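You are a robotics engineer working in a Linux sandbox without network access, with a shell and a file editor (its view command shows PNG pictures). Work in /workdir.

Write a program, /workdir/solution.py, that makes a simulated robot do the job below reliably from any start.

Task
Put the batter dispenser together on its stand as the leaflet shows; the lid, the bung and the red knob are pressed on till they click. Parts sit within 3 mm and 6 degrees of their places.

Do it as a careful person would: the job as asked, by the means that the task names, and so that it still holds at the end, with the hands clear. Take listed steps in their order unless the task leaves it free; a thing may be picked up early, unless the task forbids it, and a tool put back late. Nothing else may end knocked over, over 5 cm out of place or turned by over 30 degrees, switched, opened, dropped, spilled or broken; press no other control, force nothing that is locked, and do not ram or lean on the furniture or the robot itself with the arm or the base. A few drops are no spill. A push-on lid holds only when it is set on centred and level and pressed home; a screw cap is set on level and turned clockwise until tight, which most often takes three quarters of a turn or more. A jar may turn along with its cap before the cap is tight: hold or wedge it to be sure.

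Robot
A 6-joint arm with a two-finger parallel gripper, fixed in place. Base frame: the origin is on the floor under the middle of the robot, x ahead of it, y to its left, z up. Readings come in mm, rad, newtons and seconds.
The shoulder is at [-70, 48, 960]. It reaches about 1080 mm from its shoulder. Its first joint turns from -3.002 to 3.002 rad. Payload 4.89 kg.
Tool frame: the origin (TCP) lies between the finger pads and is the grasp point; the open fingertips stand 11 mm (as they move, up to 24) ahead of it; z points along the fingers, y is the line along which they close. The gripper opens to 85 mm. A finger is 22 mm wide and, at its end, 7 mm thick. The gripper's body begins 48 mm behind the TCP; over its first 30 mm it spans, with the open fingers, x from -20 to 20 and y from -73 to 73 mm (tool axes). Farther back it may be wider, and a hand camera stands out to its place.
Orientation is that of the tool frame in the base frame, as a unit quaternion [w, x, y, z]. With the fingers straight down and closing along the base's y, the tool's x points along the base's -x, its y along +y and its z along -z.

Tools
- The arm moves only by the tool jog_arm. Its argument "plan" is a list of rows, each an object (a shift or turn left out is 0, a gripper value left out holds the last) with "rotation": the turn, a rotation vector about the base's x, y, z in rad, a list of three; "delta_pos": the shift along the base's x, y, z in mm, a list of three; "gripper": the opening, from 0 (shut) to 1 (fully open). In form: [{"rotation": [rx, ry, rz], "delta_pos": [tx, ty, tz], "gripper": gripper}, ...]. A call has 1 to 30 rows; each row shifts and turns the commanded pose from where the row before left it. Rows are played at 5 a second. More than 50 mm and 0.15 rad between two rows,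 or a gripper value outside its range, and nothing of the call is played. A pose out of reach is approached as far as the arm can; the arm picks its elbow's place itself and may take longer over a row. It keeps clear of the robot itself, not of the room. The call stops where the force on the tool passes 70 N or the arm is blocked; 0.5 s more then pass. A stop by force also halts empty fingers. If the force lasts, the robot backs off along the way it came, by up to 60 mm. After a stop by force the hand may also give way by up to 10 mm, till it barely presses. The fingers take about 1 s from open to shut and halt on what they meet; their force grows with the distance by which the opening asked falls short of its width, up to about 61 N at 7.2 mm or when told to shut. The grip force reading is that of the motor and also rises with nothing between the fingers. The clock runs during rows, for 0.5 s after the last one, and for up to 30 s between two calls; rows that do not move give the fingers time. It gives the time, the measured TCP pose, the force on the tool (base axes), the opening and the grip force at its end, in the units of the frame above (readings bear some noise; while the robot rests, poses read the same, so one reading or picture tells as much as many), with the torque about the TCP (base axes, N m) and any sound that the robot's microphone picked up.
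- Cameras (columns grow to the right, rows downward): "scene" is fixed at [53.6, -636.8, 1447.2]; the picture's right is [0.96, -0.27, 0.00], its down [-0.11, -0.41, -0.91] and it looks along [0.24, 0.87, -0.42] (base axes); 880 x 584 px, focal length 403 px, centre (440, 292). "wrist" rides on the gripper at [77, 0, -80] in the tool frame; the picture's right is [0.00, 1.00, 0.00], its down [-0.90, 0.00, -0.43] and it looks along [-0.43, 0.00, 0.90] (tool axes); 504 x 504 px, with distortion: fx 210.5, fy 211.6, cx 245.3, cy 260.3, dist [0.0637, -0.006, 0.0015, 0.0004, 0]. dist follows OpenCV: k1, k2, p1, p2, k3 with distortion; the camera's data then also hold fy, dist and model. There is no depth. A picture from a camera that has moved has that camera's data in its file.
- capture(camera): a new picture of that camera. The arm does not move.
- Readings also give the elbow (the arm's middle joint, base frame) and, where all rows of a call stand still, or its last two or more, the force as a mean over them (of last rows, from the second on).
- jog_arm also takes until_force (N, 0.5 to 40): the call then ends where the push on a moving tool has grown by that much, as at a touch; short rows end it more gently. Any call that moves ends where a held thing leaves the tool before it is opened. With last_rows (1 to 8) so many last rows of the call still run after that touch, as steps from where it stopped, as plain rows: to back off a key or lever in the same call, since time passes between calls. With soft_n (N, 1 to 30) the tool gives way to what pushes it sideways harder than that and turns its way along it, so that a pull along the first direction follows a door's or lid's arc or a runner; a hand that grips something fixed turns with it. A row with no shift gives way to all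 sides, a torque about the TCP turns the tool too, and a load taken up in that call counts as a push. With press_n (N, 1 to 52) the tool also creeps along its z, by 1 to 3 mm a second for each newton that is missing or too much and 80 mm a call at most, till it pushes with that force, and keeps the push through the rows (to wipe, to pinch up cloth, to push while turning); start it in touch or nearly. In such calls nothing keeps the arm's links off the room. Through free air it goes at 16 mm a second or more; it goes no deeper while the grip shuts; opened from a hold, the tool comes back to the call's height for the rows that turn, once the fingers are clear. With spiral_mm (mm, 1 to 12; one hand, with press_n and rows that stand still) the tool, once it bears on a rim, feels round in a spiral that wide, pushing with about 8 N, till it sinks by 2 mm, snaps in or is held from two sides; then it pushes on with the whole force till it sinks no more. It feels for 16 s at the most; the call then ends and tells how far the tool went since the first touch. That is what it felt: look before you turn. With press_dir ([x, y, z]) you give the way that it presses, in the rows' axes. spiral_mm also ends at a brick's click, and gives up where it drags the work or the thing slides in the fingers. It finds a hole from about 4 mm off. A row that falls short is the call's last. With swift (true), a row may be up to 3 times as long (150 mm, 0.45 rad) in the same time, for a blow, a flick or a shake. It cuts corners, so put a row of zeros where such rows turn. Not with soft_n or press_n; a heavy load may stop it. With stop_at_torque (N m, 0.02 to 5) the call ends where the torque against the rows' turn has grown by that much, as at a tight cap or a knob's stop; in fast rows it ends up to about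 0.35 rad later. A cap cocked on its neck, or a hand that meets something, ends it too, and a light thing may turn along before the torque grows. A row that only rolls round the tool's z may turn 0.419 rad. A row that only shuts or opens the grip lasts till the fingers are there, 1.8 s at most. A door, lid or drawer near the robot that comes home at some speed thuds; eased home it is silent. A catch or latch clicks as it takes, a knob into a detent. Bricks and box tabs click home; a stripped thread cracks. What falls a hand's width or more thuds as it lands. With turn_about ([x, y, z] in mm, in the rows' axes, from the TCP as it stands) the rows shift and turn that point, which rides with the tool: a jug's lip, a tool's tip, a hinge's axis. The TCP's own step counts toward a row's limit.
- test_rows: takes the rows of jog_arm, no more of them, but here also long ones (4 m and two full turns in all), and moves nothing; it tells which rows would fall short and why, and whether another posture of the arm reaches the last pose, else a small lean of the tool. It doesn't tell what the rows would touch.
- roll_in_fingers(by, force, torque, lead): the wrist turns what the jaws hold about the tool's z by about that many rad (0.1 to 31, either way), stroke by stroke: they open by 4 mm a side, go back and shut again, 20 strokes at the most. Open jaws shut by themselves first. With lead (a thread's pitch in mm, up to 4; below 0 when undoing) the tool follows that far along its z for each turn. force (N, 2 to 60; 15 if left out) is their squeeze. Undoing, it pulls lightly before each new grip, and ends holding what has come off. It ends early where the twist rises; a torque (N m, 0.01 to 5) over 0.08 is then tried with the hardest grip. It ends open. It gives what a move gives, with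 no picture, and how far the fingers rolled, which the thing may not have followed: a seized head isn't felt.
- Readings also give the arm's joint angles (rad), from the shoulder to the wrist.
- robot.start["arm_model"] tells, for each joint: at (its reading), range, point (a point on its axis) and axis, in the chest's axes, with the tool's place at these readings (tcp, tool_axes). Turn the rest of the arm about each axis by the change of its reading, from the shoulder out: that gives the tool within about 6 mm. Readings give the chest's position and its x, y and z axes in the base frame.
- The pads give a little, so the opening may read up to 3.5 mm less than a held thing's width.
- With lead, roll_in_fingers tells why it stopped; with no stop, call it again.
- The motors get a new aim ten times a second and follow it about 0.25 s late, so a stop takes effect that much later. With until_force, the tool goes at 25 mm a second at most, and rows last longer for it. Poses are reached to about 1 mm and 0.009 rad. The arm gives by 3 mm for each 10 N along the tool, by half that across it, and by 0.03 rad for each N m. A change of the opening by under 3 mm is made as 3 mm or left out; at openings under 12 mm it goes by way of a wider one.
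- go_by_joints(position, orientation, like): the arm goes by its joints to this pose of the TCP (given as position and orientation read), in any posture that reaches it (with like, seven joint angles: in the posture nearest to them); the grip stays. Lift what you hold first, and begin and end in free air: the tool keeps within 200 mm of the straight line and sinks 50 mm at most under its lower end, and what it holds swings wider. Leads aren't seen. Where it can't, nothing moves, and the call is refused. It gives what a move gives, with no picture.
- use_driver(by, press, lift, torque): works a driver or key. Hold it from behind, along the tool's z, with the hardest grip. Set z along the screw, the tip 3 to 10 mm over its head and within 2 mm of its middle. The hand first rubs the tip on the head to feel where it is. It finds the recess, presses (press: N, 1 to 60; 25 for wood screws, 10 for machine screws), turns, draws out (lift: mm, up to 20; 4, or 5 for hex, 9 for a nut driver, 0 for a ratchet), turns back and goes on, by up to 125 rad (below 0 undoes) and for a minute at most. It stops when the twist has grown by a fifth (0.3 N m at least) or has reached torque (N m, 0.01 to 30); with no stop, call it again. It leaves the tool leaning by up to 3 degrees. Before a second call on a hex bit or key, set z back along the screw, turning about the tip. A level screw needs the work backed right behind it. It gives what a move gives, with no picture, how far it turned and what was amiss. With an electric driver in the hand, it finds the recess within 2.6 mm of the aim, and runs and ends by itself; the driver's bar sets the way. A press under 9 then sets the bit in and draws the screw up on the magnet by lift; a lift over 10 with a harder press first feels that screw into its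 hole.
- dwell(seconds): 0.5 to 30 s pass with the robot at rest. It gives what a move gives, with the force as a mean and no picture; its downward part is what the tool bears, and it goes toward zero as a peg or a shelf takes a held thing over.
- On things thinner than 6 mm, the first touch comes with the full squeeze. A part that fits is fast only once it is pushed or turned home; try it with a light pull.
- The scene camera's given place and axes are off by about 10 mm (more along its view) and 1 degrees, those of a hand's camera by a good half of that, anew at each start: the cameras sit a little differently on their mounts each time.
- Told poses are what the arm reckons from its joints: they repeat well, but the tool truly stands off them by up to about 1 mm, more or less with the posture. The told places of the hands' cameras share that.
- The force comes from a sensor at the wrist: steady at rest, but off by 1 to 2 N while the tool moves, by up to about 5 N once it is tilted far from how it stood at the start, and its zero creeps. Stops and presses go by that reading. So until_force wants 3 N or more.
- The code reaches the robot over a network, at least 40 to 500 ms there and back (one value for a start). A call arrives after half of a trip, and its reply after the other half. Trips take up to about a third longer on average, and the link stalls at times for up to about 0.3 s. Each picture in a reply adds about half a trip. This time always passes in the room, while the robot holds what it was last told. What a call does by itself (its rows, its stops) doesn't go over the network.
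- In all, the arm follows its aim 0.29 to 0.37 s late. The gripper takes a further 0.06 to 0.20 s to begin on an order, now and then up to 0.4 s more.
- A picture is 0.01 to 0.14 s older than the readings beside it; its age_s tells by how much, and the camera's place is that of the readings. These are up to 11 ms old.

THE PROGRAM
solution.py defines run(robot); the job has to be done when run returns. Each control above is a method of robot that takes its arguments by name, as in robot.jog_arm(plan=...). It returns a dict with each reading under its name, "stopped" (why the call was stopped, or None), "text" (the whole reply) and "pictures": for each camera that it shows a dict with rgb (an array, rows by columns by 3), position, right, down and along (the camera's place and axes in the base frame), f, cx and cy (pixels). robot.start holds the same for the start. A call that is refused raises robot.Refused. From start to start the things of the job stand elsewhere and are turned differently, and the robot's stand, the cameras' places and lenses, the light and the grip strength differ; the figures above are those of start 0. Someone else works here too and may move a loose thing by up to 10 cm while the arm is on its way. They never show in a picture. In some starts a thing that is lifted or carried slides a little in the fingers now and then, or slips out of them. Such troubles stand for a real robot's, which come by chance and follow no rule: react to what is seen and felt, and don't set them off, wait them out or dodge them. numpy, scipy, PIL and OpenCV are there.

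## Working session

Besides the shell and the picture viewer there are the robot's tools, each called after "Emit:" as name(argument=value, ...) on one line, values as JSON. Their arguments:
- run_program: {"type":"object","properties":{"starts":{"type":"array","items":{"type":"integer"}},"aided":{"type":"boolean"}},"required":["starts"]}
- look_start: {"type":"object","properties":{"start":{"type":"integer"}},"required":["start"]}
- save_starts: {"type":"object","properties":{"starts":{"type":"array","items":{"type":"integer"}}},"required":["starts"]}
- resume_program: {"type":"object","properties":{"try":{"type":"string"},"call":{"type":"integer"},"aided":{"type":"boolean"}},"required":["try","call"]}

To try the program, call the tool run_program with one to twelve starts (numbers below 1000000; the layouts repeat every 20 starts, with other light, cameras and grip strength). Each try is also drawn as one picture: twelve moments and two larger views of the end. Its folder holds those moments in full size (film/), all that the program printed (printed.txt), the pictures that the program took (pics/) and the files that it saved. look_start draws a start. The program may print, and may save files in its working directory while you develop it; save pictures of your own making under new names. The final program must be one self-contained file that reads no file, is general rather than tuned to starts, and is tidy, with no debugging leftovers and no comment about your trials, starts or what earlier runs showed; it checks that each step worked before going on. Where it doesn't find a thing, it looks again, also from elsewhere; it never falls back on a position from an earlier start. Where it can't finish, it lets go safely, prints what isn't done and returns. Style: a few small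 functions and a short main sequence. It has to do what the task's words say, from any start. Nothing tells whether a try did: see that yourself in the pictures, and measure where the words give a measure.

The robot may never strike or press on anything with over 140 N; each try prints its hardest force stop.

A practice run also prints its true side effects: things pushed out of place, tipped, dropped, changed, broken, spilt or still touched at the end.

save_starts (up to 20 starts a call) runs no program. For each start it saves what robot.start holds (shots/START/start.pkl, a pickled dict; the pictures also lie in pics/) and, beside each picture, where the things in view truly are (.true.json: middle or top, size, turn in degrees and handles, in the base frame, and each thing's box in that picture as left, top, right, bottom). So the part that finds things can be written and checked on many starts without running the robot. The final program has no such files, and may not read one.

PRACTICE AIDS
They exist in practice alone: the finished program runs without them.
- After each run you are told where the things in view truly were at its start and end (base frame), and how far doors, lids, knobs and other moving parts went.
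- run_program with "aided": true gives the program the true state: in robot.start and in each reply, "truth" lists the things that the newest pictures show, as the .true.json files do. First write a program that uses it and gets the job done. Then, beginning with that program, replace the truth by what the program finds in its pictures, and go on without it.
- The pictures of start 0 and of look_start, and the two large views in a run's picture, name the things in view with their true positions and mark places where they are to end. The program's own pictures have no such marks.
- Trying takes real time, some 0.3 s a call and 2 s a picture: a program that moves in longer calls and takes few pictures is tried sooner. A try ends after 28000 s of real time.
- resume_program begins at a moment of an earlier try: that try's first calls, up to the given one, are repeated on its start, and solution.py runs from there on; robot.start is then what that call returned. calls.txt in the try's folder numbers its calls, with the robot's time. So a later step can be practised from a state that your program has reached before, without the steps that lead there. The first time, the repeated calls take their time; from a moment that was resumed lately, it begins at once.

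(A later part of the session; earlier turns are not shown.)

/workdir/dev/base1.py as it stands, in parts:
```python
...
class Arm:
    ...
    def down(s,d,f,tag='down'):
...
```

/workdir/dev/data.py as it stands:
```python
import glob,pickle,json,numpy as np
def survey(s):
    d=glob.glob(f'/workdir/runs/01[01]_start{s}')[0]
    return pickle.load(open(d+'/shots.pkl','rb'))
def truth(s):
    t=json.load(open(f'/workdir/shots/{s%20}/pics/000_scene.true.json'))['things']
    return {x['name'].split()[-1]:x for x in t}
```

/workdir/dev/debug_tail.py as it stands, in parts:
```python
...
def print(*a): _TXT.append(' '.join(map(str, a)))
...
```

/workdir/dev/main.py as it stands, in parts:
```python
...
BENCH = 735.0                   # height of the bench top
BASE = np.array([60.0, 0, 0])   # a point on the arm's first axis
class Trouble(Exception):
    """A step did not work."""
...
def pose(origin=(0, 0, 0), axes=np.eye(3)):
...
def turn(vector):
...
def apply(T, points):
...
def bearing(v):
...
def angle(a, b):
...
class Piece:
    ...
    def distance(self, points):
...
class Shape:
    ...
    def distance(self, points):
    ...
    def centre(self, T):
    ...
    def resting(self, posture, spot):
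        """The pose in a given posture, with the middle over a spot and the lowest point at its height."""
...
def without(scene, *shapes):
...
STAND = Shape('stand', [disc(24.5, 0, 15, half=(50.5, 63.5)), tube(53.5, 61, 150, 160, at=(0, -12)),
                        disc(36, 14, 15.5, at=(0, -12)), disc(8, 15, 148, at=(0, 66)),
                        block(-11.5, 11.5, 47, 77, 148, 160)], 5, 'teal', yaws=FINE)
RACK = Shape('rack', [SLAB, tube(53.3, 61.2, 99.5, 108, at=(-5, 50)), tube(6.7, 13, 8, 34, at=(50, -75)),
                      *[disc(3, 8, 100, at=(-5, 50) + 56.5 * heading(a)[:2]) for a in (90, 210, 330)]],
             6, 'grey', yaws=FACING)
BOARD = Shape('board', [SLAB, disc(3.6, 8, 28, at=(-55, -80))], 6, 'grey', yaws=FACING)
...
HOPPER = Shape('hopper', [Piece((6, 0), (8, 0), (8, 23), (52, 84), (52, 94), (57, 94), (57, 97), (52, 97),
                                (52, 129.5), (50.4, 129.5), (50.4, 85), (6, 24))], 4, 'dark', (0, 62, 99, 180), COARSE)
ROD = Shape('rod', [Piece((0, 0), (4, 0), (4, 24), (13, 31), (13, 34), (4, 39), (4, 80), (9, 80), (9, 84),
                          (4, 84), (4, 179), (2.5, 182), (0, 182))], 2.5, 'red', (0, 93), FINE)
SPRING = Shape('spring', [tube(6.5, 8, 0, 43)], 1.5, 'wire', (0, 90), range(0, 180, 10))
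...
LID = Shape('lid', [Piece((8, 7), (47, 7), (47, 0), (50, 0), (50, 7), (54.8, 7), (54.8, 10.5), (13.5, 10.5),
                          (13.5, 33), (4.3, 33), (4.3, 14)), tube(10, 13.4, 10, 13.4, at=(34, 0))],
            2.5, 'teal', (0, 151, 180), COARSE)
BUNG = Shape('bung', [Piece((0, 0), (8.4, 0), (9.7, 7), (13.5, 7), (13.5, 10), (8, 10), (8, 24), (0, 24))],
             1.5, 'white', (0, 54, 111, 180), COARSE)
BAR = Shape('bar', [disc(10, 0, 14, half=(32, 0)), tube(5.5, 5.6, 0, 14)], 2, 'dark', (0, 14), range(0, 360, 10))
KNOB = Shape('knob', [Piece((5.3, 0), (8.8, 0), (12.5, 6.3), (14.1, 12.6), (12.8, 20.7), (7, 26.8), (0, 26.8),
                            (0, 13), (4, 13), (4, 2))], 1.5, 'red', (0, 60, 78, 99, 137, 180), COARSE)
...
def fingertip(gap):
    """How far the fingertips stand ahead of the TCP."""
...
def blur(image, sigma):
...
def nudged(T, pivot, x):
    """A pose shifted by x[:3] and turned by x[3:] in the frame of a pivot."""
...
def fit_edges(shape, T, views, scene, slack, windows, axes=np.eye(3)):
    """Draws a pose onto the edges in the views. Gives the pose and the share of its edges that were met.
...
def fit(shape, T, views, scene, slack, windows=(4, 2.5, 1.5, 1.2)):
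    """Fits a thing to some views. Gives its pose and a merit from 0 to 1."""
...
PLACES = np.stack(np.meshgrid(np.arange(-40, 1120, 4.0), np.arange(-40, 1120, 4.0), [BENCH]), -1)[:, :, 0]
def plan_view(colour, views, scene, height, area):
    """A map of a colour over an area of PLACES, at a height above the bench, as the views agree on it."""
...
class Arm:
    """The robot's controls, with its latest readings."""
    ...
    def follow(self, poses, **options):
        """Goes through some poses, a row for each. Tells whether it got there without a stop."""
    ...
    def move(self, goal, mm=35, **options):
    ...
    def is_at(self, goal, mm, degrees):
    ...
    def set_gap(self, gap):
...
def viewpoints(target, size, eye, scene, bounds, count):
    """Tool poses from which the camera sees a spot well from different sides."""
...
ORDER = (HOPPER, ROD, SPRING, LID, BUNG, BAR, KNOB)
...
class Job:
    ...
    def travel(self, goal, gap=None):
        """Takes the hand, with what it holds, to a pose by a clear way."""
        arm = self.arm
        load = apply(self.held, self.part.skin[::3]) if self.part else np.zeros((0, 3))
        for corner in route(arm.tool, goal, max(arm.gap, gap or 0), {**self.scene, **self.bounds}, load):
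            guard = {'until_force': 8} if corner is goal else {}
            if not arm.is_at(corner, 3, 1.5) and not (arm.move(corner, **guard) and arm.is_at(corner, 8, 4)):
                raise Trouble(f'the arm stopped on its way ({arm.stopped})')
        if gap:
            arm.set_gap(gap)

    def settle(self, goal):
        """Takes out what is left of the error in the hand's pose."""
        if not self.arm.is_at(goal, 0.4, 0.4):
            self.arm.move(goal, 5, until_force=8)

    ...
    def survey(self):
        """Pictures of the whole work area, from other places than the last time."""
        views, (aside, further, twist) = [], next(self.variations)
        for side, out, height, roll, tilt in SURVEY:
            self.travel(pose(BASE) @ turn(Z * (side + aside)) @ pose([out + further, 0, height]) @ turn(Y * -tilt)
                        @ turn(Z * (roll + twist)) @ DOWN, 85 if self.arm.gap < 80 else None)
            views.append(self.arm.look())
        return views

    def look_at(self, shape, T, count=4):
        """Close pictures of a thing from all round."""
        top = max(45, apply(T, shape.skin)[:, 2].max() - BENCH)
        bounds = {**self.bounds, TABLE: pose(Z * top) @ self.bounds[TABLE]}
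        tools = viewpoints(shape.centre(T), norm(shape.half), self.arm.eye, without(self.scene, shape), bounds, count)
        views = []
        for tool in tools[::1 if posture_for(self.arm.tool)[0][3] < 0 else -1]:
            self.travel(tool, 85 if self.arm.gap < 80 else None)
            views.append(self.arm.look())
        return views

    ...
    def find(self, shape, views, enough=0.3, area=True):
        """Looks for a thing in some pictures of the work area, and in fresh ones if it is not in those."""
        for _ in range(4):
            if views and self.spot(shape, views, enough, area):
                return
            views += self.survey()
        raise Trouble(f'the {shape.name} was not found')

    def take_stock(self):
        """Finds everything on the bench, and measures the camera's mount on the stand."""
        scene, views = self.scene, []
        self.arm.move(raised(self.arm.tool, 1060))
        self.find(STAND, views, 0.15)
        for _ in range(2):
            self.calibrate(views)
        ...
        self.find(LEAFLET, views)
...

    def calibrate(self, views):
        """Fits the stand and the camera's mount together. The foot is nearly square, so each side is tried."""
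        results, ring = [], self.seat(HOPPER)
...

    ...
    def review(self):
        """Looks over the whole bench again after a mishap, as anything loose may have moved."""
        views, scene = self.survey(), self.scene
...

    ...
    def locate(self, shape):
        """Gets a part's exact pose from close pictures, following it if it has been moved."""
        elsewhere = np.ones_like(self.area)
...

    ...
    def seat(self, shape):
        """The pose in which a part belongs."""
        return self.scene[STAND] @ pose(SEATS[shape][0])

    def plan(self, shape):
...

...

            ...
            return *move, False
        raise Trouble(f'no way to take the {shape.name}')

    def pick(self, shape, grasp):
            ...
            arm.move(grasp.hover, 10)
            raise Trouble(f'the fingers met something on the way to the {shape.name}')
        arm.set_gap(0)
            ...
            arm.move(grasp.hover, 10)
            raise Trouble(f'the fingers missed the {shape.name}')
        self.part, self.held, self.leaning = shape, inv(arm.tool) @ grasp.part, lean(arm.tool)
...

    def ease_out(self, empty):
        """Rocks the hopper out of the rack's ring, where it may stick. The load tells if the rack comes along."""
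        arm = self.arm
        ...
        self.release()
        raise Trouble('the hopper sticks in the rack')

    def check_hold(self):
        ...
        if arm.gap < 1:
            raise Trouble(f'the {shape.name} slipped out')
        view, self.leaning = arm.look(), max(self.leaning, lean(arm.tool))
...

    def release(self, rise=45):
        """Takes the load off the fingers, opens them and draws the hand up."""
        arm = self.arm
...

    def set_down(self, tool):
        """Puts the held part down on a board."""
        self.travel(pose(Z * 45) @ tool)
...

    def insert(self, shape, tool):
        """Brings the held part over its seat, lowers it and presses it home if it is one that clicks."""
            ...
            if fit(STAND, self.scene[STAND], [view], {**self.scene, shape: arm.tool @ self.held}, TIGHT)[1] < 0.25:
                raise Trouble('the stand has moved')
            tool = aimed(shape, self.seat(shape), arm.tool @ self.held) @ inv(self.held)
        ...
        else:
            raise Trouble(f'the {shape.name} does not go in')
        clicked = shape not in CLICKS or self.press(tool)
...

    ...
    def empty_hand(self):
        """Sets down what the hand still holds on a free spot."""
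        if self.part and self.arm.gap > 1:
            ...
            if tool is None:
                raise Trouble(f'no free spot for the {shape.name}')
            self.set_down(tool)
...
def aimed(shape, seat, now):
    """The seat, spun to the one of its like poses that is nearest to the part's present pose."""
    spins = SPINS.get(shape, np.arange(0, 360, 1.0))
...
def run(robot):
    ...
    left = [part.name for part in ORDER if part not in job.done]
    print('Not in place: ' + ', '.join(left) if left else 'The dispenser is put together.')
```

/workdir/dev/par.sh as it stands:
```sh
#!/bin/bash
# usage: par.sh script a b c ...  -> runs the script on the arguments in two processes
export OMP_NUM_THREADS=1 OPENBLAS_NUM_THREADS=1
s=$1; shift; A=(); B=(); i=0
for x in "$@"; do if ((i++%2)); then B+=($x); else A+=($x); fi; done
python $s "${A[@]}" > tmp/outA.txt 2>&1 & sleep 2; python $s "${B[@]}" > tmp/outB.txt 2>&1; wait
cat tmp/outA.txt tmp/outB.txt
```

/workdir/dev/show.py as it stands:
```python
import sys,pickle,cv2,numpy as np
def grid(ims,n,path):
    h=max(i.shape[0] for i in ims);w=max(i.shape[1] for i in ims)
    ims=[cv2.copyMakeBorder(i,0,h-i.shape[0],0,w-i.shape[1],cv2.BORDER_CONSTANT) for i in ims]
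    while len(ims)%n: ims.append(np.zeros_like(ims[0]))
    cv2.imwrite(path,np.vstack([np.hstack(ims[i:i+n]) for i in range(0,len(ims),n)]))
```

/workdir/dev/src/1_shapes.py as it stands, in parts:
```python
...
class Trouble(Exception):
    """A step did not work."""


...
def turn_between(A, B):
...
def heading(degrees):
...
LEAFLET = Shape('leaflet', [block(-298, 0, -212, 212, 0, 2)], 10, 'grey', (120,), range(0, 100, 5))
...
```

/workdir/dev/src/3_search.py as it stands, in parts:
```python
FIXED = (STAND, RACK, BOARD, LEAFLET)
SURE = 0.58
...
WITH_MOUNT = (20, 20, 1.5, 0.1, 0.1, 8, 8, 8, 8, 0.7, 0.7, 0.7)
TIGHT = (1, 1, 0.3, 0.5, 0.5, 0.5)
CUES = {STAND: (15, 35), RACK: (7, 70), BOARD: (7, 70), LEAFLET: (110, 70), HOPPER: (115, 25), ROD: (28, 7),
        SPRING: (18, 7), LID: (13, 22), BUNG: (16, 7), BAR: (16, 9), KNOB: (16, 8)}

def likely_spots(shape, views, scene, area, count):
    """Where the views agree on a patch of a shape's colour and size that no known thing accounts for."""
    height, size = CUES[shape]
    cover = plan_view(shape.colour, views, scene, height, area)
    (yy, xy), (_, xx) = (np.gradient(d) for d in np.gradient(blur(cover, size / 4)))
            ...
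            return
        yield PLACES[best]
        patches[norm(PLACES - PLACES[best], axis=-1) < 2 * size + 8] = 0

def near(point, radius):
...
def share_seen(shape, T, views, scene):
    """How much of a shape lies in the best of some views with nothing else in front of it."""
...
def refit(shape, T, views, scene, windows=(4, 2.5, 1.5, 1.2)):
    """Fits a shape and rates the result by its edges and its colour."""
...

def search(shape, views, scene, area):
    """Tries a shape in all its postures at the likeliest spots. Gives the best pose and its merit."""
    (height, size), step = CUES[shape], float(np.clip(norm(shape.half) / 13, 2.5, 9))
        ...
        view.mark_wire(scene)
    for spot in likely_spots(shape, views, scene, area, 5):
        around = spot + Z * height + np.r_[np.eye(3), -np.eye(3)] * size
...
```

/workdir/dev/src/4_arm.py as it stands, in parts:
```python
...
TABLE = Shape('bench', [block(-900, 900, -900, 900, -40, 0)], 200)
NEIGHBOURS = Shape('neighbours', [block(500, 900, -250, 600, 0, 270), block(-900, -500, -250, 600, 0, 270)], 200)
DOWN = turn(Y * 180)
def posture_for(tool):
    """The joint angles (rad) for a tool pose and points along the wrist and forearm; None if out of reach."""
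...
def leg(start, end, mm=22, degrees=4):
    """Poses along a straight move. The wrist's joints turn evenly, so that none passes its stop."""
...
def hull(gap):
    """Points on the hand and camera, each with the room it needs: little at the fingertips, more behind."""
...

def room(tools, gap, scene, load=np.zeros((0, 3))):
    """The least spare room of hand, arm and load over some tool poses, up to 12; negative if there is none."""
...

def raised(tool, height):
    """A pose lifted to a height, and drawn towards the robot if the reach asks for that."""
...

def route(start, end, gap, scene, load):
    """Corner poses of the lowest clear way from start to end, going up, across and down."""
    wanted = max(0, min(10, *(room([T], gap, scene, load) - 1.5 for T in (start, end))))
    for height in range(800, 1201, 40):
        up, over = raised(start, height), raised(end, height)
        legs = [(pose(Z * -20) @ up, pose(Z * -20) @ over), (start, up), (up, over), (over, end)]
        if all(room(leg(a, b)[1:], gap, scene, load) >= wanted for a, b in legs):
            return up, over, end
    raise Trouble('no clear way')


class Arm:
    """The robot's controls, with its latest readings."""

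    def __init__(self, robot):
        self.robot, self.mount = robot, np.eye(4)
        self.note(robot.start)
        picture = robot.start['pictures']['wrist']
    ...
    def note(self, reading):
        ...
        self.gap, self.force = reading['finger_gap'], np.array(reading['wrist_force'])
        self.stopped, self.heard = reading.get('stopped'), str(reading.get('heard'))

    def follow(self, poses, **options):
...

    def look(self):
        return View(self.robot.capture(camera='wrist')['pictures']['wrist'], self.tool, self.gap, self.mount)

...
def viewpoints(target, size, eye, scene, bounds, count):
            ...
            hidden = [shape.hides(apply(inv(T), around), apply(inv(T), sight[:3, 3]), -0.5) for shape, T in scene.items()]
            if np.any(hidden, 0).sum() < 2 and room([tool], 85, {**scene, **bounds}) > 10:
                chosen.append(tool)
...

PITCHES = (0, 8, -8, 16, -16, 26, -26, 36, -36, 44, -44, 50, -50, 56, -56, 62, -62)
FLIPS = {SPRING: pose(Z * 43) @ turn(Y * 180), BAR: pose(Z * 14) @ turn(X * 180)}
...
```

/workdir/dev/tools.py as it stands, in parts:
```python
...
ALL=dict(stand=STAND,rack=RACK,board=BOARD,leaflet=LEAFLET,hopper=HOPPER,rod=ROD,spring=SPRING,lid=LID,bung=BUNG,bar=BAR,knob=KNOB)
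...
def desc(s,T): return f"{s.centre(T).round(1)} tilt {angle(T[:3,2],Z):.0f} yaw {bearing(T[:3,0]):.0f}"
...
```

```bash
cd /workdir && python - <<'E'
p='dev/src/4_arm.py';s=open(p).read()
a=s.index('def room(');b=s.index('def raised(')
s=s[:a]+'''def room(tool, gap, scene, load=np.zeros((0, 3))):
    """The least spare room of hand, arm and load at a tool pose, up to 12; negative if there is none."""
    if not (posture := posture_for(tool)):
        return -99
    points, needs = hull(round(gap))
    spare = distance(apply(tool, np.vstack([points, load])), scene, 22) - np.r_[needs, np.full(len(load), -1.5)]
    return min(12, spare.min(), distance(posture[1], scene, 75).min() - 62)


def clear(tools, *hand_and_scene, margin=0):
    return all(room(tool, *hand_and_scene) >= margin for tool in tools)


'''+s[b:]
a=s.index('def route(');b=s.index('class Arm:')
s=s[:a]+'''def route(start, end, gap, scene, load):
    """Corner poses of the lowest clear way from start to end, going up, across and down."""
    first, last = (min(10, room(tool, gap, scene, load) - 1.5) for tool in (start, end))
    for height in range(800, 1201, 40):
        up, over = raised(start, height), raised(end, height)
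        legs = [(pose(Z * -20) @ up, pose(Z * -20) @ over, max(0, min(first, last))), (start, up, first),
                (up, over, max(0, min(first, last))), (over, end, max(-1.5, last))]
        if all(clear(leg(a, b)[1:], gap, scene, load, margin=margin) for a, b, margin in legs):
            return up, over, end
    raise Trouble('no clear way')


'''+s[b:]
s=s.replace("""        self.robot, self.mount = robot, np.eye(4)
""","""        self.robot, self.mount, self.clicks = robot, np.eye(4), 0
""")
s=s.replace("""        self.stopped, self.heard = reading.get('stopped'), str(reading.get('heard'))
""","""        self.stopped = reading.get('stopped')
        self.clicks += any(sound in str(reading.get('heard')) for sound in ('snap', 'click'))
""")
s=s.replace("""    def look(self):
""","""    def feel_down(self, force):
        \"\"\"Presses down, feeling round in a small spiral for the way in.\"\"\"
        self.note(self.robot.jog_arm(plan=[{'delta_pos': [0, 0, 0]}] * 15, press_n=force, press_dir=[0, 0, -1], spiral_mm=3))

    def look(self):
""")
s=s.replace("room([tool], 85, {**scene, **bounds}) > 10","room(tool, 85, {**scene, **bounds}) > 10")
a=s.index('PITCHES = ')
s=s[:a]+'''LEANS = (0, 8, -8, 16, -16, 24, -24, 30, -30, 36, -36, 41, -41, 45, -45, 50, -50, 56, -56)
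FLIPS = {SPRING: pose(Z * 43) @ turn(Y * 180), BAR: pose(Z * 14) @ turn(X * 180)}
SPINS = {LID: (0,), BAR: (0, 180)}
# The places where a part is gripped: (point between the pads, width there, how far the fingertips pass it).
HOLDS = {HOPPER: [((0, 51, 121), 3, 10), ((0, -51, 121), 3, 10)], ROD: [((0, 0, 171), 8, 11)],
         SPRING: [((0, 0, 38), 16, 7), ((0, 0, 30), 16, 5)], LID: [((0, 0, 23), 27, 10)],
         BUNG: [((0, 0, 18), 16, 6), ((0, 0, 21), 16, 4), ((0, 0, 8.5), 27, 5)],
         BAR: [((x, 0, 8), 20, 6) for x in (0, 14, -14, 26, -26)], KNOB: [((0, 0, 13), 28, 6)]}
# How far over its seat a part is brought, and the most that the tool may lean there.
ENTRIES = {HOPPER: (50, 57), ROD: (60, 57), SPRING: (108, 27), LID: (68, 27), BUNG: (22, 27), BAR: (36, 42),
           KNOB: (24, 18)}
# The tilts at which a toppled part may be set down on its way to standing upright.
STEPS = {SPRING: (0, 8), LID: (0, 15, 30), BUNG: (0, 15, 54), BAR: (0, 20), KNOB: (0, 15, 78, 99)}


@dataclass
class Grasp:
    cost: float
    tool: np.ndarray        # the tool's pose when the fingers shut
    part: np.ndarray        # the part's pose at that moment
    width: float
    opening: float = 0
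    hover: np.ndarray = None

    @property
    def held(self):
        return inv(self.tool) @ self.part


def lean(tool):
    return angle(tool[:3, 2], -Z)


def tilt(T):
    return angle(T[:3, 2], Z)


def levelled(shape, T):
    """The same pose of a round part, spun so that its y axis is level."""
    return T if shape in SPINS else pose(T[:3, 3]) @ turn(Z * bearing(T[:3, 2])) @ turn(Y * tilt(T))


def between_pads(shape, T, tip, reach):
    """From where to where along the closing line a part lies between pads whose tips are at a pose."""
    x, y, z = apply(inv(tip) @ T, shape.skin).T
    y = y[(abs(x) < 11) & (abs(y) < reach) & (z < 0)]
    return (y.min(), y.max()) if y.size else (0, 0)


def grasps(shape, T):
    """Ways to take a part by its holds, with the tool leaning about the line along which the fingers close."""
    for part in [levelled(shape, T)] + [levelled(shape, T @ FLIPS[s]) for s in FLIPS if s is shape]:
        for (rank, (point, width, depth)), side in product(enumerate(HOLDS[shape]), range(0, 360, 180 if shape is BAR else 15)):
            hold = part @ turn(Z * side) @ pose(point)
            for degrees in LEANS if abs(hold[2, 1]) < 0.3 + abs(part[2, 1]) else ():
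                centred = hold @ turn(Y * (np.degrees(np.arctan2(hold[2, 0], hold[2, 2])) + degrees)) @ DOWN
                for aside, deep in ((0, depth), (0, 3.5), (3.5, 4), (6.5, 3.5))[:4 if abs(degrees) > 20 else 2]:
                    tip = centred @ pose([aside * np.sign(centred[2, 0]), 0, deep])
                    if shape is not BUNG or abs(np.ptp(between_pads(shape, part, tip, 20)) - width) < 1.5:
                        cost = lean(tip) ** 2 / 25 + 6 * rank + 3 * (aside + depth - deep)
                        yield Grasp(cost, tip @ pose(Z * -fingertip(width)), part, width)


def rough_grasps(shape, T):
    """Ways to take a small part from any side, good enough to bring it into the open."""
    points = [apply(T, np.array(point)) for point, _, _ in HOLDS[shape]] if shape is BAR else [shape.centre(T)]
    for point, side, degrees, deep in product(points, range(0, 360, 15), LEANS[:15], (5, 2.5)):
        tip = pose(point) @ turn(Z * (side + bearing(T[:3, 0]))) @ turn(Y * degrees) @ DOWN @ pose(Z * deep)
        low, high = between_pads(shape, T, tip, 60)
        if 5 < (width := high - low) < 32:
            cost = degrees ** 2 / 25 + 6 * width - 5 * deep + norm(point - shape.centre(T))
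            yield Grasp(cost, tip @ pose([0, (low + high) / 2, -fingertip(width)]), T, width)


def takes(grasp, shape, scene):
    """Whether the hand can come in, shut and lift. Sets the grasp's opening and hover pose."""
    others, load = without(scene, shape), apply(grasp.held, shape.skin[::3])
    if room(grasp.tool, grasp.width, others) < 0:
        return False
    for spare, way in product((14, 9, 5), (Z, -grasp.tool[:3, 2])):
        grasp.opening, grasp.hover = grasp.width + spare, pose(way * 45) @ grasp.tool
        path = leg(grasp.tool, grasp.hover, 8)
        if clear(path, grasp.opening, scene) and clear(path[1:], grasp.width, others, load):
            grasp.cost += 3 * (14 - spare)
            return True
    return False


def best_move(shape, options, goals, rise, most, scene, useful=lambda index: True):
    """The cheapest grasp that also lets a part down at one of some like goals: (grasp, tool pose there)."""
    best, others = (np.inf, None), without(scene, shape)
    leans = [lean(goals[0] @ inv(grasp.held)) for grasp in options]
    for grasp, leaning in sorted(zip(options, leans), key=lambda entry: entry[0].cost + entry[1] ** 2 / 25):
        if grasp.cost + leaning ** 2 / 25 >= best[0]:
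            break
        if leaning < most and takes(grasp, shape, scene):
            tools = [(index, tool) for index, goal in enumerate(goals) if posture_for(tool := goal @ inv(grasp.held))]
            for index, tool in sorted(tools, key=lambda entry: abs(posture_for(entry[1])[0][3])):
                path = leg(tool, pose(Z * rise) @ tool)
                if room(tool, grasp.width, others) >= 0 and clear(path, grasp.width + 14, others) and useful(index):
                    best = min(best, (grasp.cost + leaning ** 2 / 25, (grasp, tool)), key=lambda entry: entry[0])
                    break
    return best[1]


def free_spots(scene, count=3):
    """The spots on the boards that have most room round them."""
    grid = np.array(list(product(range(-70, 71, 10), range(-100, 101, 10), [8.5])), float)
    spots = np.vstack([apply(scene[board], grid) for board in (BOARD, RACK)])
    standing = np.vstack([apply(T, shape.skin) for shape, T in without(scene, TABLE, NEIGHBOURS).items()])
    standing = standing[standing[:, 2] > spots[:, 2].max() + 4][::4]
    space = (norm((spots[:, None] - standing)[..., :2], axis=2) - 0.4 * np.minimum(standing[:, 2] - BENCH, 150)).min(1)
    space = np.minimum(space, 850 - norm((spots - BASE)[:, :2], axis=1))
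    for _ in range(count):
        yield (spot := spots[space.argmax()])
        space[norm(spots - spot, axis=1) < 50] = -np.inf


def plan(shape, seat, scene, ahead=True):
    """Gives a grasp, the tool's pose at the far end and whether that is the part's seat; None if there is no way.

    A part that cannot go straight to its seat is turned further upright or brought into the open,
    to a place from which the job can go on.
    """
    T, options = scene[shape], list(grasps(shape, scene[shape]))
    direct = [grasp for grasp in options if tilt(grasp.part) < 25 or shape not in STEPS]
    seats = [seat @ turn(Z * spin) for spin in SPINS.get(shape, range(0, 360, 15))]
    if move := best_move(shape, direct, seats, *ENTRIES[shape], scene):
        return *move, True
    ways = [([grasp for grasp in options if 20 < tilt(grasp.part) - step < 93], turn(Y * step)) for step in STEPS.get(shape, ())]
    if ahead:
        ways += [(grasps(shape, T), pose(axes=levelled(shape, T)[:3, :3])), (rough_grasps(shape, T), pose(axes=T[:3, :3]))]
    spots = list(free_spots(without(scene, shape)))
    for options, posture in ways:
        goals = [shape.resting(turn(Z * yaw) @ posture, spot) for spot in spots for yaw in range(0, 360, 30)]

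        @lru_cache(maxsize=None)
        def useful(index):
            return not ahead or plan(shape, seat, {**scene, shape: settled(shape, goals[index])}, False)
        if move := best_move(shape, list(options), goals, 45, 57, scene, useful):
            return *move, False


def settled(shape, T):
    """The pose in which a part comes to rest when it is let go: upright unless it is tilted far."""
    spot = [*shape.centre(T)[:2], apply(T, shape.skin)[:, 2].min()]
    return shape.resting(turn(Z * bearing(T[:3, 0])), spot) if tilt(T) < 35 else T
'''
open(p,'w').write(s)
E
cat > tmp/plan.py <<'E'
import sys;sys.path.insert(0,'dev')
from tools import *
SEAT={HOPPER:(0,-12,66),ROD:(0,-12,67),SPRING:(0,-12,151),LID:(0,-12,189),BUNG:(34,-12,196),BAR:(0,-12,222),KNOB:(0,-12,236)}
rng=np.random.default_rng(0)
def scene_for(s):
    sc,m,a=pickle.load(open(f'tmp/scene{20+s}.pkl','rb'));sc={ALL[k]:v for k,v in sc.items()};t=truth(s)
    sc[TABLE]=pose([*sc[STAND][:2,3],735]);sc[NEIGHBOURS]=pose(sc[STAND][:3,3])@turn(Z*bearing((sc[BOARD]-sc[RACK])[:3,3]))
    for sh in ORDER:
        x=t[sh.name];T=sc[sh]
        if sh in(BUNG,KNOB) or x['tilt']<1: R=turn(Z*x['yaw'])@turn(Y*x['tilt'])
        else: R=pose(axes=T[:3,:3])
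        if sh is BAR and x['tilt']>20: R=turn(Z*x['yaw'])@turn(X*x['tilt']*(1 if s!=8 else SG))
        sc[sh]=pose(np.array(x['centre'])-sh.centre(R),R[:3,:3])
        low=apply(sc[sh],sh.skin)[:,2].min()
        if low<735: sc[sh][2,3]+=735-low
    return sc
SG=1
def run_through(sh,sc):
    out=''
    for k in range(5):
        seat=sc[STAND]@pose(SEAT[sh]);t0=time.time();mv=plan(sh,seat,sc)
        if not mv: return out+f' NONE({time.time()-t0:.0f}s)'
        g,tool,final=mv;P=tool@g.held
        if not final or g.cost>12 or time.time()-t0>4: out+=f" [{tilt(g.part):.0f}>{tilt(P):.0f} L{lean(g.tool):.0f}/{lean(tool):.0f} w{g.width:.0f}+{g.opening-g.width:.0f} c{g.cost:.0f}{' F' if final else ''} {time.time()-t0:.0f}s]"
        sc[sh]=P if final else settled(sh,P)
        if final: return out
    return out+' LOOP'
if __name__=='__main__':
  for s in map(int,sys.argv[1:]):
    sc=scene_for(s);line=f'{s}'
    for sh in ORDER:
        o=run_through(sh,sc);sc[sh]=sc[STAND]@pose(SEAT[sh])
        if o: line+=f' {sh.name}{o}'
    print(line,flush=True)
E
time dev/par.sh tmp/plan.py $(seq 0 19)
```

```text
Traceback (most recent call last):
  File "/workdir/tmp/plan.py", line 32, in <module>
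    o=run_through(sh,sc);sc[sh]=sc[STAND]@pose(SEAT[sh])
  File "/workdir/tmp/plan.py", line 21, in run_through
    seat=sc[STAND]@pose(SEAT[sh]);t0=time.time();mv=plan(sh,seat,sc)
                                                    ~~~~^^^^^^^^^^^^
  File "/workdir/dev/main.py", line 779, in plan
    if move := best_move(shape, list(options), goals, 45, 57, scene, useful):
               ~~~~~~~~~^^^^^^^^^^^^^^^^^^^^^^^^^^^^^^^^^^^^^^^^^^^^^^^^^^^^
  File "/workdir/dev/main.py", line 739, in best_move
    if room(tool, grasp.width, others) >= 0 and clear(path, grasp.width + 14, others) and useful(index):
                                                                                          ~~~~~~^^^^^^^
  File "/workdir/dev/main.py", line 778, in useful
    return not ahead or plan(shape, seat, {**scene, shape: settled(shape, goals[index])}, False)
                                                           ~~~~~~~^^^^^^^^^^^^^^^^^^^^^
  File "/workdir/dev/main.py", line 786, in settled
    return shape.resting(turn(Z * bearing(T[:3, 0])), spot) if tilt(T) < 35 else T
           ~~~~~~~~~~~~~^^^^^^^^^^^^^^^^^^^^^^^^^^^^^^^^^^^
  File "/workdir/dev/main.py", line 168, in resting
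    return pose(spot - [*self.centre(posture)[:2], lowest], posture[:3, :3])
                ~~~~~^~~~~~~~~~~~~~~~~~~~~~~~~~~~~~~~~~~~~
TypeError: unsupported operand type(s) for -: 'list' and 'list'
Traceback (most recent call last):
  File "/workdir/tmp/plan.py", line 32, in <module>
    o=run_through(sh,sc);sc[sh]=sc[STAND]@pose(SEAT[sh])
  File "/workdir/tmp/plan.py", line 21, in run_through
    seat=sc[STAND]@pose(SEAT[sh]);t0=time.time();mv=plan(sh,seat,sc)
                                                    ~~~~^^^^^^^^^^^^
  File "/workdir/dev/main.py", line 779, in plan
    if move := best_move(shape, list(options), goals, 45, 57, scene, useful):
               ~~~~~~~~~^^^^^^^^^^^^^^^^^^^^^^^^^^^^^^^^^^^^^^^^^^^^^^^^^^^^
  File "/workdir/dev/main.py", line 739, in best_move
    if room(tool, grasp.width, others) >= 0 and clear(path, grasp.width + 14, others) and useful(index):
                                                                                          ~~~~~~^^^^^^^
  File "/workdir/dev/main.py", line 778, in useful
    return not ahead or plan(shape, seat, {**scene, shape: settled(shape, goals[index])}, False)
                                                           ~~~~~~~^^^^^^^^^^^^^^^^^^^^^
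  File "/workdir/dev/main.py", line 786, in settled
    return shape.resting(turn(Z * bearing(T[:3, 0])), spot) if tilt(T) < 35 else T
           ~~~~~~~~~~~~~^^^^^^^^^^^^^^^^^^^^^^^^^^^^^^^^^^^
  File "/workdir/dev/main.py", line 168, in resting
    return pose(spot - [*self.centre(posture)[:2], lowest], posture[:3, :3])
                ~~~~~^~~~~~~~~~~~~~~~~~~~~~~~~~~~~~~~~~~~~
TypeError: unsupported operand type(s) for -: 'list' and 'list'
real	0m4.867s
user	0m5.935s
sys	0m0.184s
```

```bash
cd /workdir && sed -i 's/    spot = \[\*shape.centre(T)\[:2\], apply(T, shape.skin)\[:, 2\].min()\]/    spot = np.r_[shape.centre(T)[:2], apply(T, shape.skin)[:, 2].min()]/' dev/src/4_arm.py && time dev/par.sh tmp/plan.py $(seq 0 19) | tail -30
```

```text
0 bung [111>20 L45/46 w27+5 c125 3s]
2 spring [90>0 L45/45 w16+14 c111 1s] knob [137>137 L16/16 w28+14 c10 2s] [137>78 L30/29 w28+14 c36 0s] [78>0 L41/37 w28+14 c67 0s]
4 spring [90>0 L45/45 w16+14 c111 1s] bar [0>0 L45/45 w20+5 c159 2s]
6 bung [111>111 L0/0 w27+14 c12 6s] [111>20 L45/46 w27+14 c98 1s]
8 bar [31>31 L0/0 w24+14 c160 3s]
10 bar NONE(3s) knob [180>180 L16/16 w28+14 c10 5s] [180>99 L30/51 w28+14 c36 1s] [99>10 L45/44 w28+14 c81 0s]
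12
14 bar [0>0 L16/16 w20+14 c36 F 1s]
16
18
1 bung [111>20 L45/46 w27+14 c98 1s]
3 bar [0>0 L16/16 w30+14 c202 5s]
5 knob [114>114 L16/16 w28+14 c10 2s] [114>78 L16/20 w28+14 c10 1s] [78>0 L28/54 w28+14 c39 1s]
7 knob [78>0 L38/42 w28+14 c76 1s]
9 knob [138>78 L30/30 w28+14 c36 0s] [78>0 L41/37 w28+14 c67 0s]
11
13 knob [99>10 L45/44 w28+14 c81 0s]
15 knob [99>10 L45/44 w28+14 c81 0s]
17 bung [111>111 L0/0 w27+14 c12 9s] [111>20 L45/46 w27+14 c98 1s] knob [180>99 L41/40 w28+14 c67 0s] [99>10 L41/48 w28+14 c67 0s]
19 spring [90>0 L45/45 w16+14 c111 1s]
real	0m46.822s
user	1m22.590s
sys	0m0.564s
```

```bash
cd /workdir && python - <<'E'
p='dev/src/3_search.py';s=open(p).read()
s=s.replace('''def likely_spots(shape, views, scene, area, count):''','''def likely_spots(shape, views, scene, area, level, count):''')
s=s.replace("cover = plan_view(shape.colour, views, scene, height, area)","cover = plan_view(shape.colour, views, scene, level + height, area)")
s=s.replace("        yield PLACES[best]\n","        yield PLACES[best] + Z * level\n")
s=s.replace('''def search(shape, views, scene, area):
    """Tries a shape in all its postures at the likeliest spots. Gives the best pose and its merit."""''','''def search(shape, views, scene, area, level=0):
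    """Tries a shape in all its postures at the likeliest spots on a level. Gives the best pose and its merit."""''')
s=s.replace("likely_spots(shape, views, scene, area, 5)","likely_spots(shape, views, scene, area, level, 5)")
open(p,'w').write(s)
E
cat > dev/src/5_job.py <<'E'


# ---------------------------------------------------------------- the job

ORDER = (HOPPER, ROD, SPRING, LID, BUNG, BAR, KNOB)
CLICKS = (LID, BUNG, KNOB)
# Each part's seat: the thing that centres it, the point of that thing, and the height above the bench.
SEATS = {HOPPER: (STAND, (0, -12, 160), 66), ROD: (HOPPER, (0, 0, 20), 67), SPRING: (ROD, (0, 0, 182), 151),
         LID: (HOPPER, (0, 0, 129), 189), BUNG: (LID, (34, 0, 13), 196), BAR: (LID, (0, 0, 33), 222),
         KNOB: (LID, (0, 0, 33), 236)}
# Survey poses: bearing and distance from the base, height, turn of the hand, outward lean.
SURVEY = ((76, 660, 1060, 0, 0), (64, 680, 1060, 70, 0), (50, 560, 1050, 0, 28), (50, 640, 1060, 0, 0),
          (36, 680, 1060, -70, 0), (20, 640, 1060, 0, 0))
FAIR = 0.42


class Job:
    def __init__(self, robot):
        self.arm, self.scene, self.done = Arm(robot), {}, []
        self.bounds, self.area = {TABLE: pose([500, 500, BENCH])}, np.ones(PLACES.shape[:2], bool)
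        self.ruled_out = {shape: ~self.area for shape in CUES}
        self.part, self.gripped, self.held = None, None, None
        self.variations = cycle([(0, 0, 0), (-7, 50, 60), (7, 100, -60)])

    # ---- moving

    def travel(self, goal, gap=None):
        """Takes the hand, with what it holds, to a pose by a clear way."""
        arm = self.arm
        load = apply(self.held, self.part.skin[::3]) if self.part else np.zeros((0, 3))
        for corner in route(arm.tool, goal, max(arm.gap, gap or 0), {**self.scene, **self.bounds}, load):
            guard = {'until_force': 8} if corner is goal else {}
            if not arm.is_at(corner, 3, 1.5) and not (arm.move(corner, **guard) and arm.is_at(corner, 8, 4)):
                raise Trouble(f'the arm stopped on its way ({arm.stopped})')
        if gap:
            arm.set_gap(gap)

    def settle(self, goal):
        """Takes out what is left of the error in the hand's pose."""
        if not self.arm.is_at(goal, 0.4, 0.4):
            self.arm.move(goal, 5, until_force=8)

    # ---- finding things

    def survey(self):
        """Pictures of the whole work area, from other places than the last time."""
        views, (aside, further, twist) = [], next(self.variations)
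        for side, out, height, roll, outward in SURVEY:
            self.travel(pose(BASE) @ turn(Z * (side + aside)) @ pose([out + further, 0, height]) @ turn(Y * -outward)
                        @ turn(Z * (roll + twist)) @ DOWN, 85 if self.arm.gap < 80 else None)
            views.append(self.arm.look())
        return views

    def look_at(self, shape, T, count=4):
        """Close pictures of a thing from all round."""
        top = max(45, apply(T, shape.skin)[:, 2].max() - BENCH)
        bounds = {**self.bounds, TABLE: pose(Z * top) @ self.bounds[TABLE]}
        tools = viewpoints(shape.centre(T), norm(shape.half), self.arm.eye, without(self.scene, shape), bounds, count)
        views = []
        for tool in tools[::1 if posture_for(self.arm.tool)[0][3] < 0 else -1]:
            self.travel(tool, 85 if self.arm.gap < 80 else None)
            views.append(self.arm.look())
        return views

    def seek(self, shape, views, area):
        """Searches an area of the bench, and the dispenser too if a part may have fallen on it."""
        results = [search(shape, views, self.scene, area)]
        if results[0][1] < SURE and self.gripped is not None and shape is ORDER[len(self.done)]:
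            for level in {SEATS[shape][2], min(SEATS[shape][2], SEATS[BUNG][2])}:
                results.append(search(shape, views, self.scene, area & near(self.seat(HOPPER)[:3, 3], 60), level))
        return max(results, key=lambda result: result[1])

    def spot(self, shape, views, enough=0.25):
        """Looks for a thing in some pictures of the work area. Tells whether it is there."""
        T, merit = self.seek(shape, views, self.area & ~self.ruled_out[shape])
        if merit > enough:
            self.scene[shape] = T
        return merit > enough

    def find(self, shape, views, enough=0.3):
        """Looks for a thing in some pictures of the work area, and in fresh ones if it is not in those."""
        for _ in range(4):
            if views and self.spot(shape, views, enough):
                return
            views += self.survey()
        raise Hopeless(f'the {shape.name} was not found')

    def take_stock(self):
        """Finds everything on the bench, and measures the camera's mount on the stand."""
        scene, views = self.scene, []
        self.arm.move(raised(self.arm.tool, 1060))
        self.find(STAND, views, 0.15)
        for _ in range(2):
            self.calibrate(views)
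        wood = np.argwhere(blur(plan_view('wood', views, {}, 0, self.area), 2) > 0.4)[:, ::-1].astype(np.int32)
        self.area = cv2.fillConvexPoly(np.zeros(self.area.shape, np.uint8), cv2.convexHull(wood), 1) > 0
        self.area &= near(scene[STAND][:3, 3], 490)
        self.find(LEAFLET, views)
        self.area &= distance(PLACES, {LEAFLET: scene[LEAFLET] @ pose(Z * 200)}, 300) > 215
        for shape in (HOPPER, ROD):
            self.find(shape, views)
        self.calibrate(views + self.look_at(STAND, scene[STAND]))
        for shape in (RACK, BOARD):
            self.find(shape, views, FAIR)
        for shape in (HOPPER, ROD, LID, KNOB, BAR, BUNG, SPRING):
            self.spot(shape, views)
        self.bounds[NEIGHBOURS] = pose(scene[STAND][:3, 3]) @ turn(Z * bearing((scene[BOARD] - scene[RACK])[:3, 3]))

    def calibrate(self, views):
        """Fits the stand and the camera's mount together. The foot is nearly square, so each side is tried."""
        results, ring = [], self.seat(HOPPER)
        for spin in (0, 90, 180, 270):
            for view in views:
                view.camera = view.told @ self.arm.mount
            start = nudged(self.scene[STAND], ring, [0, 0, 0, 0, 0, spin])
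            T, met = fit(STAND, start, views, self.scene, WITH_MOUNT, (9, 7, 5, 4, 4, 2.5, 1.5, 1.2))
            results.append((met, T, inv(views[0].told) @ views[0].camera))
        _, self.scene[STAND], self.arm.mount = max(results, key=lambda result: result[0])
        self.bounds[TABLE] = pose(self.scene[STAND][:3, 3])
        for view in views:
            view.camera = view.told @ self.arm.mount

    def review(self):
        """Looks over the whole bench again after a mishap, as anything loose may have moved."""
        views, scene = self.survey(), self.scene
        if fit(STAND, scene[STAND], views, scene, TIGHT)[1] < FAIR:
            on_stand = {shape: inv(scene[STAND]) @ scene.pop(shape) for shape in self.done}
            self.spot(STAND, views, 0.2)
            self.calibrate(views + self.look_at(STAND, scene[STAND]))
            scene.update({shape: scene[STAND] @ T for shape, T in on_stand.items()})
        for shape in (RACK, BOARD, *ORDER[len(self.done):]):
            if shape not in scene or fit(shape, scene[shape], views, scene, TIGHT)[1] < FAIR:
                self.spot(shape, views, FAIR if shape in FIXED else 0.25)

    def check_others(self, shape, views):
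        """Follows up the things close to a part that are in plain view but not where they were."""
        centre = shape.centre(self.scene[shape])
        for other, T in without(self.scene, shape, STAND, LEAFLET, *self.done).items():
            if distance(centre[None], {other: T}, 120)[0] < 120 and share_seen(other, T, views, self.scene) > 0.6:
                if fit(other, T, views, self.scene, TIGHT)[1] < 0.25:
                    T, merit = search(other, views, self.scene, self.area & near(other.centre(T), 130))
                    if merit > FAIR:
                        self.scene[other] = T

    def locate(self, shape):
        """Gets a part's exact pose from close pictures, following it if it has been moved."""
        for _ in range(6):
            if shape not in self.scene:
                self.find(shape, [], 0.25)
            guess = self.scene[shape]
            views = self.look_at(shape, guess)
            results = [self.seek(shape, views, self.area & near(shape.centre(guess), 130)),
                       refit(shape, guess, views, self.scene)] if len(views) > 1 else [(None, 0)]
            T, merit = max(results, key=lambda result: result[1])
            if merit < FAIR:
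                del self.scene[shape]
                self.ruled_out[shape] |= near(shape.centre(guess), 20)
                continue
            self.scene[shape] = T
            self.check_others(shape, views)
            if norm(shape.centre(T) - shape.centre(guess)) < 35:
                return
        raise Hopeless(f'the {shape.name} was not found')

    # ---- handling

    def seat(self, shape):
        """The pose in which a part belongs."""
        carrier, point, height = SEATS[shape]
        x, y, _ = apply(self.scene[carrier], np.array(point))
        return pose([x, y, self.scene[STAND][2, 3] + height], self.scene[STAND][:3, :3])

    def pick(self, shape, grasp):
        arm = self.arm
        self.travel(grasp.hover, grasp.opening)
        self.settle(grasp.hover)
        empty = arm.force[2]
        T, met = fit(shape, self.scene[shape], [arm.look()], self.scene, TIGHT)
        if met < 0.25 or norm(shape.centre(T) - shape.centre(self.scene[shape])) > 2.5:
            raise Trouble(f'the {shape.name} is not where it was')
        if not arm.move(grasp.tool, 4, until_force=7) and not arm.is_at(grasp.tool, 2, 3):
            arm.move(grasp.hover, 10)
            raise Trouble(f'the fingers met something on the way to the {shape.name}')
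        arm.set_gap(0)
        if not max(1, 0.6 * grasp.width - 1) < arm.gap < grasp.width + 4:
            arm.set_gap(grasp.opening)
            arm.move(grasp.hover, 10)
            raise Trouble(f'the fingers missed the {shape.name}')
        self.gripped = inv(arm.tool) @ grasp.part
        self.gripped[1, 3] = grasp.held[1, 3]
        self.part, self.held = shape, self.gripped
        del self.scene[shape]
        if shape is HOPPER:
            self.ease_out(empty)
        arm.move(grasp.hover, 10)
        self.check_hold()

    def ease_out(self, empty):
        """Rocks the hopper out of the rack's ring, where it may stick. The load tells if the rack comes along."""
        arm = self.arm
        start, ring = arm.tool, pose(apply(arm.tool @ self.held, Z * 90))
        if norm(ring[:3, 3] - apply(self.scene[RACK], np.array([-5, 50, 100]))) > 20:
            return
        for degrees in (2, -2.5, 3, -3.5, 2, -3):
            rocking = [nudged(start, ring, [0, 0, 0.7 * k, *heading(90 * k) * degrees]) for k in range(1, 17)]
            arm.follow(rocking + [pose(Z * 13) @ start])
            if empty - arm.force[2] < 4.2:
                return
            arm.move(start, 5)
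        self.release()
        raise Trouble('the hopper sticks in the rack')

    def check_hold(self):
        """Makes sure that the part is still in the fingers, and measures how far it has slid down there."""
        arm, shape = self.arm, self.part
        if arm.gap < 1:
            raise Trouble(f'the {shape.name} slipped out')
        view, best = arm.look(), 0.25
        for slide in range(0, 15, 2):
            T, met = fit_edges(shape, pose(Z * -slide) @ arm.tool @ self.gripped, [view], {},
                               (0.6, 0.3, 1.2, 0.5, 1, 0.7), (3, 2, 1.5, 1.2), arm.tool[:3, :3])
            if met - 0.005 * slide > best:
                best, self.held = met - 0.005 * slide, inv(arm.tool) @ T
        return view

    def release(self, rise=45):
        """Takes the load off the fingers, opens them and draws the hand up."""
        arm = self.arm
        for _ in range(3):
            if arm.force[2] > 4:
                arm.move(pose(Z * min(0.3 * (arm.force[2] - 2), 15)) @ arm.tool, 4)
        self.scene[self.part], self.part = arm.tool @ self.held, None
        arm.set_gap(arm.gap + 14)
        arm.move(pose(Z * rise) @ arm.tool, 15)

    def set_down(self, tool):
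        """Puts the held part down on a board."""
        shape = self.part
        self.travel(pose(Z * 45) @ tool)
        self.check_hold()
        lowest = apply(tool @ self.held, shape.skin)[:, 2].min() - self.scene[BOARD][2, 3] - 8
        self.arm.move(pose(Z * (8 - lowest)) @ tool, 10, until_force=6)
        self.arm.move(pose(Z * (-1.5 - lowest)) @ tool, 1.5, until_force=3.5)
        self.release()
        self.scene[shape] = settled(shape, self.scene[shape])

    def insert(self, shape, tool):
        """Brings the held part over its seat and puts it in, aiming anew if it does not go."""
        arm, rise = self.arm, ENTRIES[shape][0]
        self.travel(pose(Z * rise) @ tool)
        for _ in range(3):
            view = self.check_hold()
            if fit(STAND, self.scene[STAND], [view], {**self.scene, shape: arm.tool @ self.held}, TIGHT)[1] < 0.25:
                raise Trouble('the stand has moved')
            tool = aimed(shape, self.seat(shape), arm.tool @ self.held) @ inv(self.held)
            self.settle(pose(Z * rise) @ tool)
            if self.lower(shape, tool):
                return self.release(rise)
            arm.move(pose(Z * rise) @ tool, 10)
        raise Trouble(f'the {shape.name} does not go in')

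    def lower(self, shape, tool):
        """Lowers the held part into its seat, and presses it if it is one that clicks. Tells whether it is home."""
        arm, clicks = self.arm, self.arm.clicks
        arm.move(pose(Z * (1 if shape is SPRING else -2)) @ tool, 3, until_force=5)
        short = (arm.tool - tool)[2, 3]
        if shape not in CLICKS:
            return short < 3.5
        if arm.clicks == clicks and arm.gap > 1 and short < 17:
            arm.move(pose(Z * -18) @ tool, 2.5, until_force=38)
        if arm.clicks == clicks and arm.gap > 1 and short < 17:
            arm.feel_down(50)
        return arm.clicks > clicks

    def inspect(self, shape):
        """Measures a part that has been put in. Tells whether it sits in its place."""
        seat = aimed(shape, self.seat(shape), self.scene[shape])
        views = self.look_at(shape, seat, 3)
        T, met = fit_edges(shape, seat, views, self.scene, (2, 2, 2, 1.5, 1.5, 4), (4, 2.5, 1.5, 1.2))
        self.scene[shape] = T
        return met > 0.2 and norm(shape.centre(T) - shape.centre(seat)) < 3.5 and norm(turn_between(seat, T)) < 5

    def advance(self, shape):
        """Takes a part one move further. Tells whether it is then in its place."""
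        self.locate(shape)
        if shape not in CLICKS and norm(shape.centre(self.scene[shape]) - shape.centre(self.seat(shape))) < 6:
            if self.inspect(shape):
                return True
        if not (move := plan(shape, self.seat(shape), {**self.scene, **self.bounds})):
            raise Trouble(f'no way to take the {shape.name}')
        grasp, tool, final = move
        self.pick(shape, grasp)
        if final:
            self.insert(shape, tool)
            return self.inspect(shape) or shape in CLICKS
        self.set_down(tool)
        return False

    def assemble(self, shape):
        """Gets one part into its place, starting afresh after each mishap."""
        upset, mishaps = False, 0
        for _ in range(10):
            try:
                if upset:
                    self.empty_hand()
                    self.review()
                    upset = False
                if self.advance(shape):
                    return self.done.append(shape)
            except Trouble as trouble:
                print(trouble)
                upset, mishaps = True, mishaps + 1
                if mishaps > 4:
                    break
        raise Hopeless(f'the {shape.name} could not be put in')

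    def empty_hand(self):
        """Sets down what the hand still holds on a free spot."""
        if self.part and self.arm.gap > 1:
            shape, scene = self.part, {**self.scene, **self.bounds}
            posture = pose(axes=(self.arm.tool @ self.held)[:3, :3])
            tools = (shape.resting(turn(Z * yaw) @ posture, spot) @ inv(self.held)
                     for spot in free_spots(scene, 6) for yaw in range(0, 360, 30))
            tool = next((T for T in tools if clear([T, pose(Z * 45) @ T], self.arm.gap + 14, scene)), None)
            if tool is None:
                raise Trouble(f'no free spot for the {shape.name}')
            self.set_down(tool)
        self.part = None

    def withdraw(self):
        self.empty_hand()
        self.travel(raised(self.arm.tool, 1080))


def aimed(shape, seat, now):
    """The seat, spun to the one of its like poses that is nearest to the part's present pose."""
    likes = [seat @ turn(Z * spin) for spin in SPINS.get(shape, range(360))]
    likes += [T @ FLIPS[shape] for T in likes if shape in FLIPS]
    return min(likes, key=lambda T: -np.trace(T[:3, :3].T @ now[:3, :3]))


def run(robot):
    job = Job(robot)
    try:
        try:
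            job.take_stock()
            for part in ORDER:
                job.assemble(part)
        finally:
            job.withdraw()
    except (Trouble, Hopeless, robot.Refused) as trouble:
        print(trouble)
    left = [part.name for part in ORDER if part not in job.done]
    print('Not in place: ' + ', '.join(left) if left else 'The dispenser is put together.')
E
python - <<'E'
p='/workdir/dev/src/1_shapes.py';s=open(p).read()
s=s.replace('''    """A step did not work."""
''','''    """A step did not work, and may be tried again."""


class Hopeless(Exception):
    """The job cannot be finished."""
''')
open(p,'w').write(s)
E
cat > tmp/q.py <<'E'
import sys;sys.path.insert(0,'tmp')
from plan import *
from p import blockers
sc=scene_for(10)
for sh in ORDER[:5]: sc[sh]=sc[STAND]@pose(SEAT[sh])
T=sc[BAR];print(desc(BAR,T),'dist',norm((T[:3,3]-BASE)[:2]),bearing(T[:3,3]-BASE),'rack frame',(inv(sc[RACK])@T)[:3,3].round(),'leaflet',(inv(sc[LEAFLET])@T)[:3,3].round())
for gs in (list(grasps(BAR,T)),list(rough_grasps(BAR,T))):
  res=sorted([(room(g.tool,g.width,without(sc,BAR)),i) for i,g in enumerate(gs)],reverse=True)
  print(len(gs),sum(r>-99 for r,i in res))
  for r,i in res[:6]:
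    g=gs[i];print(round(r,1),round(lean(g.tool)),round(g.width),{s.name:round(room(g.tool,g.width+5,{s:T}),1) for s,T in sc.items() if room(g.tool,g.width+5,{s:T})<0},takes(g,BAR,sc))
E
python tmp/q.py; time dev/par.sh tmp/plan.py 0 1 2 3 4 5 6 7 8 9 13 15 17 19| tail -30
```

```text
[264. 897. 750.] tilt 0 yaw -139 dist 919.9048863877179 77.18745180416771 rack frame [-97.  87.   8.] leaflet [ 27. 362. -61.]
1320 656
1.1 56 20 {'rack': np.float64(-1.4)} False
-0.7 56 20 {'rack': np.float64(-1.4)} False
-0.7 50 20 {'rack': np.float64(-1.5)} False
-0.8 56 20 {'rack': np.float64(-2.1)} False
-0.8 56 20 {'rack': np.float64(-2.1)} False
-1.2 50 20 {'rack': np.float64(-1.7)} False
1076 444
-0.4 30 30 {'rack': np.float64(-0.2)} False
-0.4 30 30 {'rack': np.float64(-0.2)} False
-1.4 36 24 {'rack': np.float64(-1.2)} False
-1.4 36 30 {'rack': np.float64(-1.0)} False
-1.4 36 24 {'rack': np.float64(-1.2)} False
-1.4 36 30 {'rack': np.float64(-1.0)} False
0 bung [111>54 L45/12 w27+5 c120 3s] [54>0 L30/24 w16+14 c42 1s]
2 spring [90>0 L45/45 w16+14 c111 1s] knob [137>137 L16/16 w28+14 c10 2s] [137>78 L30/29 w28+14 c36 0s] [78>0 L41/37 w28+14 c67 0s]
4 spring [90>0 L45/45 w16+14 c111 1s] bar [0>0 L45/45 w20+5 c159 2s]
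6 bung [111>54 L30/27 w27+14 c48 0s] [54>0 L30/24 w16+14 c42 1s]
8 bar [31>31 L0/0 w24+14 c160 3s]
13 knob [99>15 L41/43 w28+14 c67 0s]
17 bung [111>54 L24/33 w27+14 c35 0s] [54>0 L30/24 w16+14 c42 1s] knob [180>99 L41/40 w28+14 c67 0s] [99>15 L41/43 w28+14 c67 0s]
1 bung [111>54 L30/27 w27+14 c48 0s] [54>0 L30/24 w16+14 c42 1s]
3 bar [0>0 L16/16 w30+14 c202 5s]
5 knob [114>114 L16/16 w28+14 c10 1s] [114>78 L16/20 w28+14 c10 1s] [78>0 L28/54 w28+14 c39 1s]
7 knob [78>0 L38/42 w28+14 c76 1s]
9 knob [138>78 L30/30 w28+14 c36 0s] [78>0 L41/37 w28+14 c67 0s]
15 knob [99>15 L41/43 w28+14 c67 0s]
19 spring [90>0 L45/45 w16+14 c111 1s]
real	0m28.193s
user	0m49.157s
sys	0m0.402s
```

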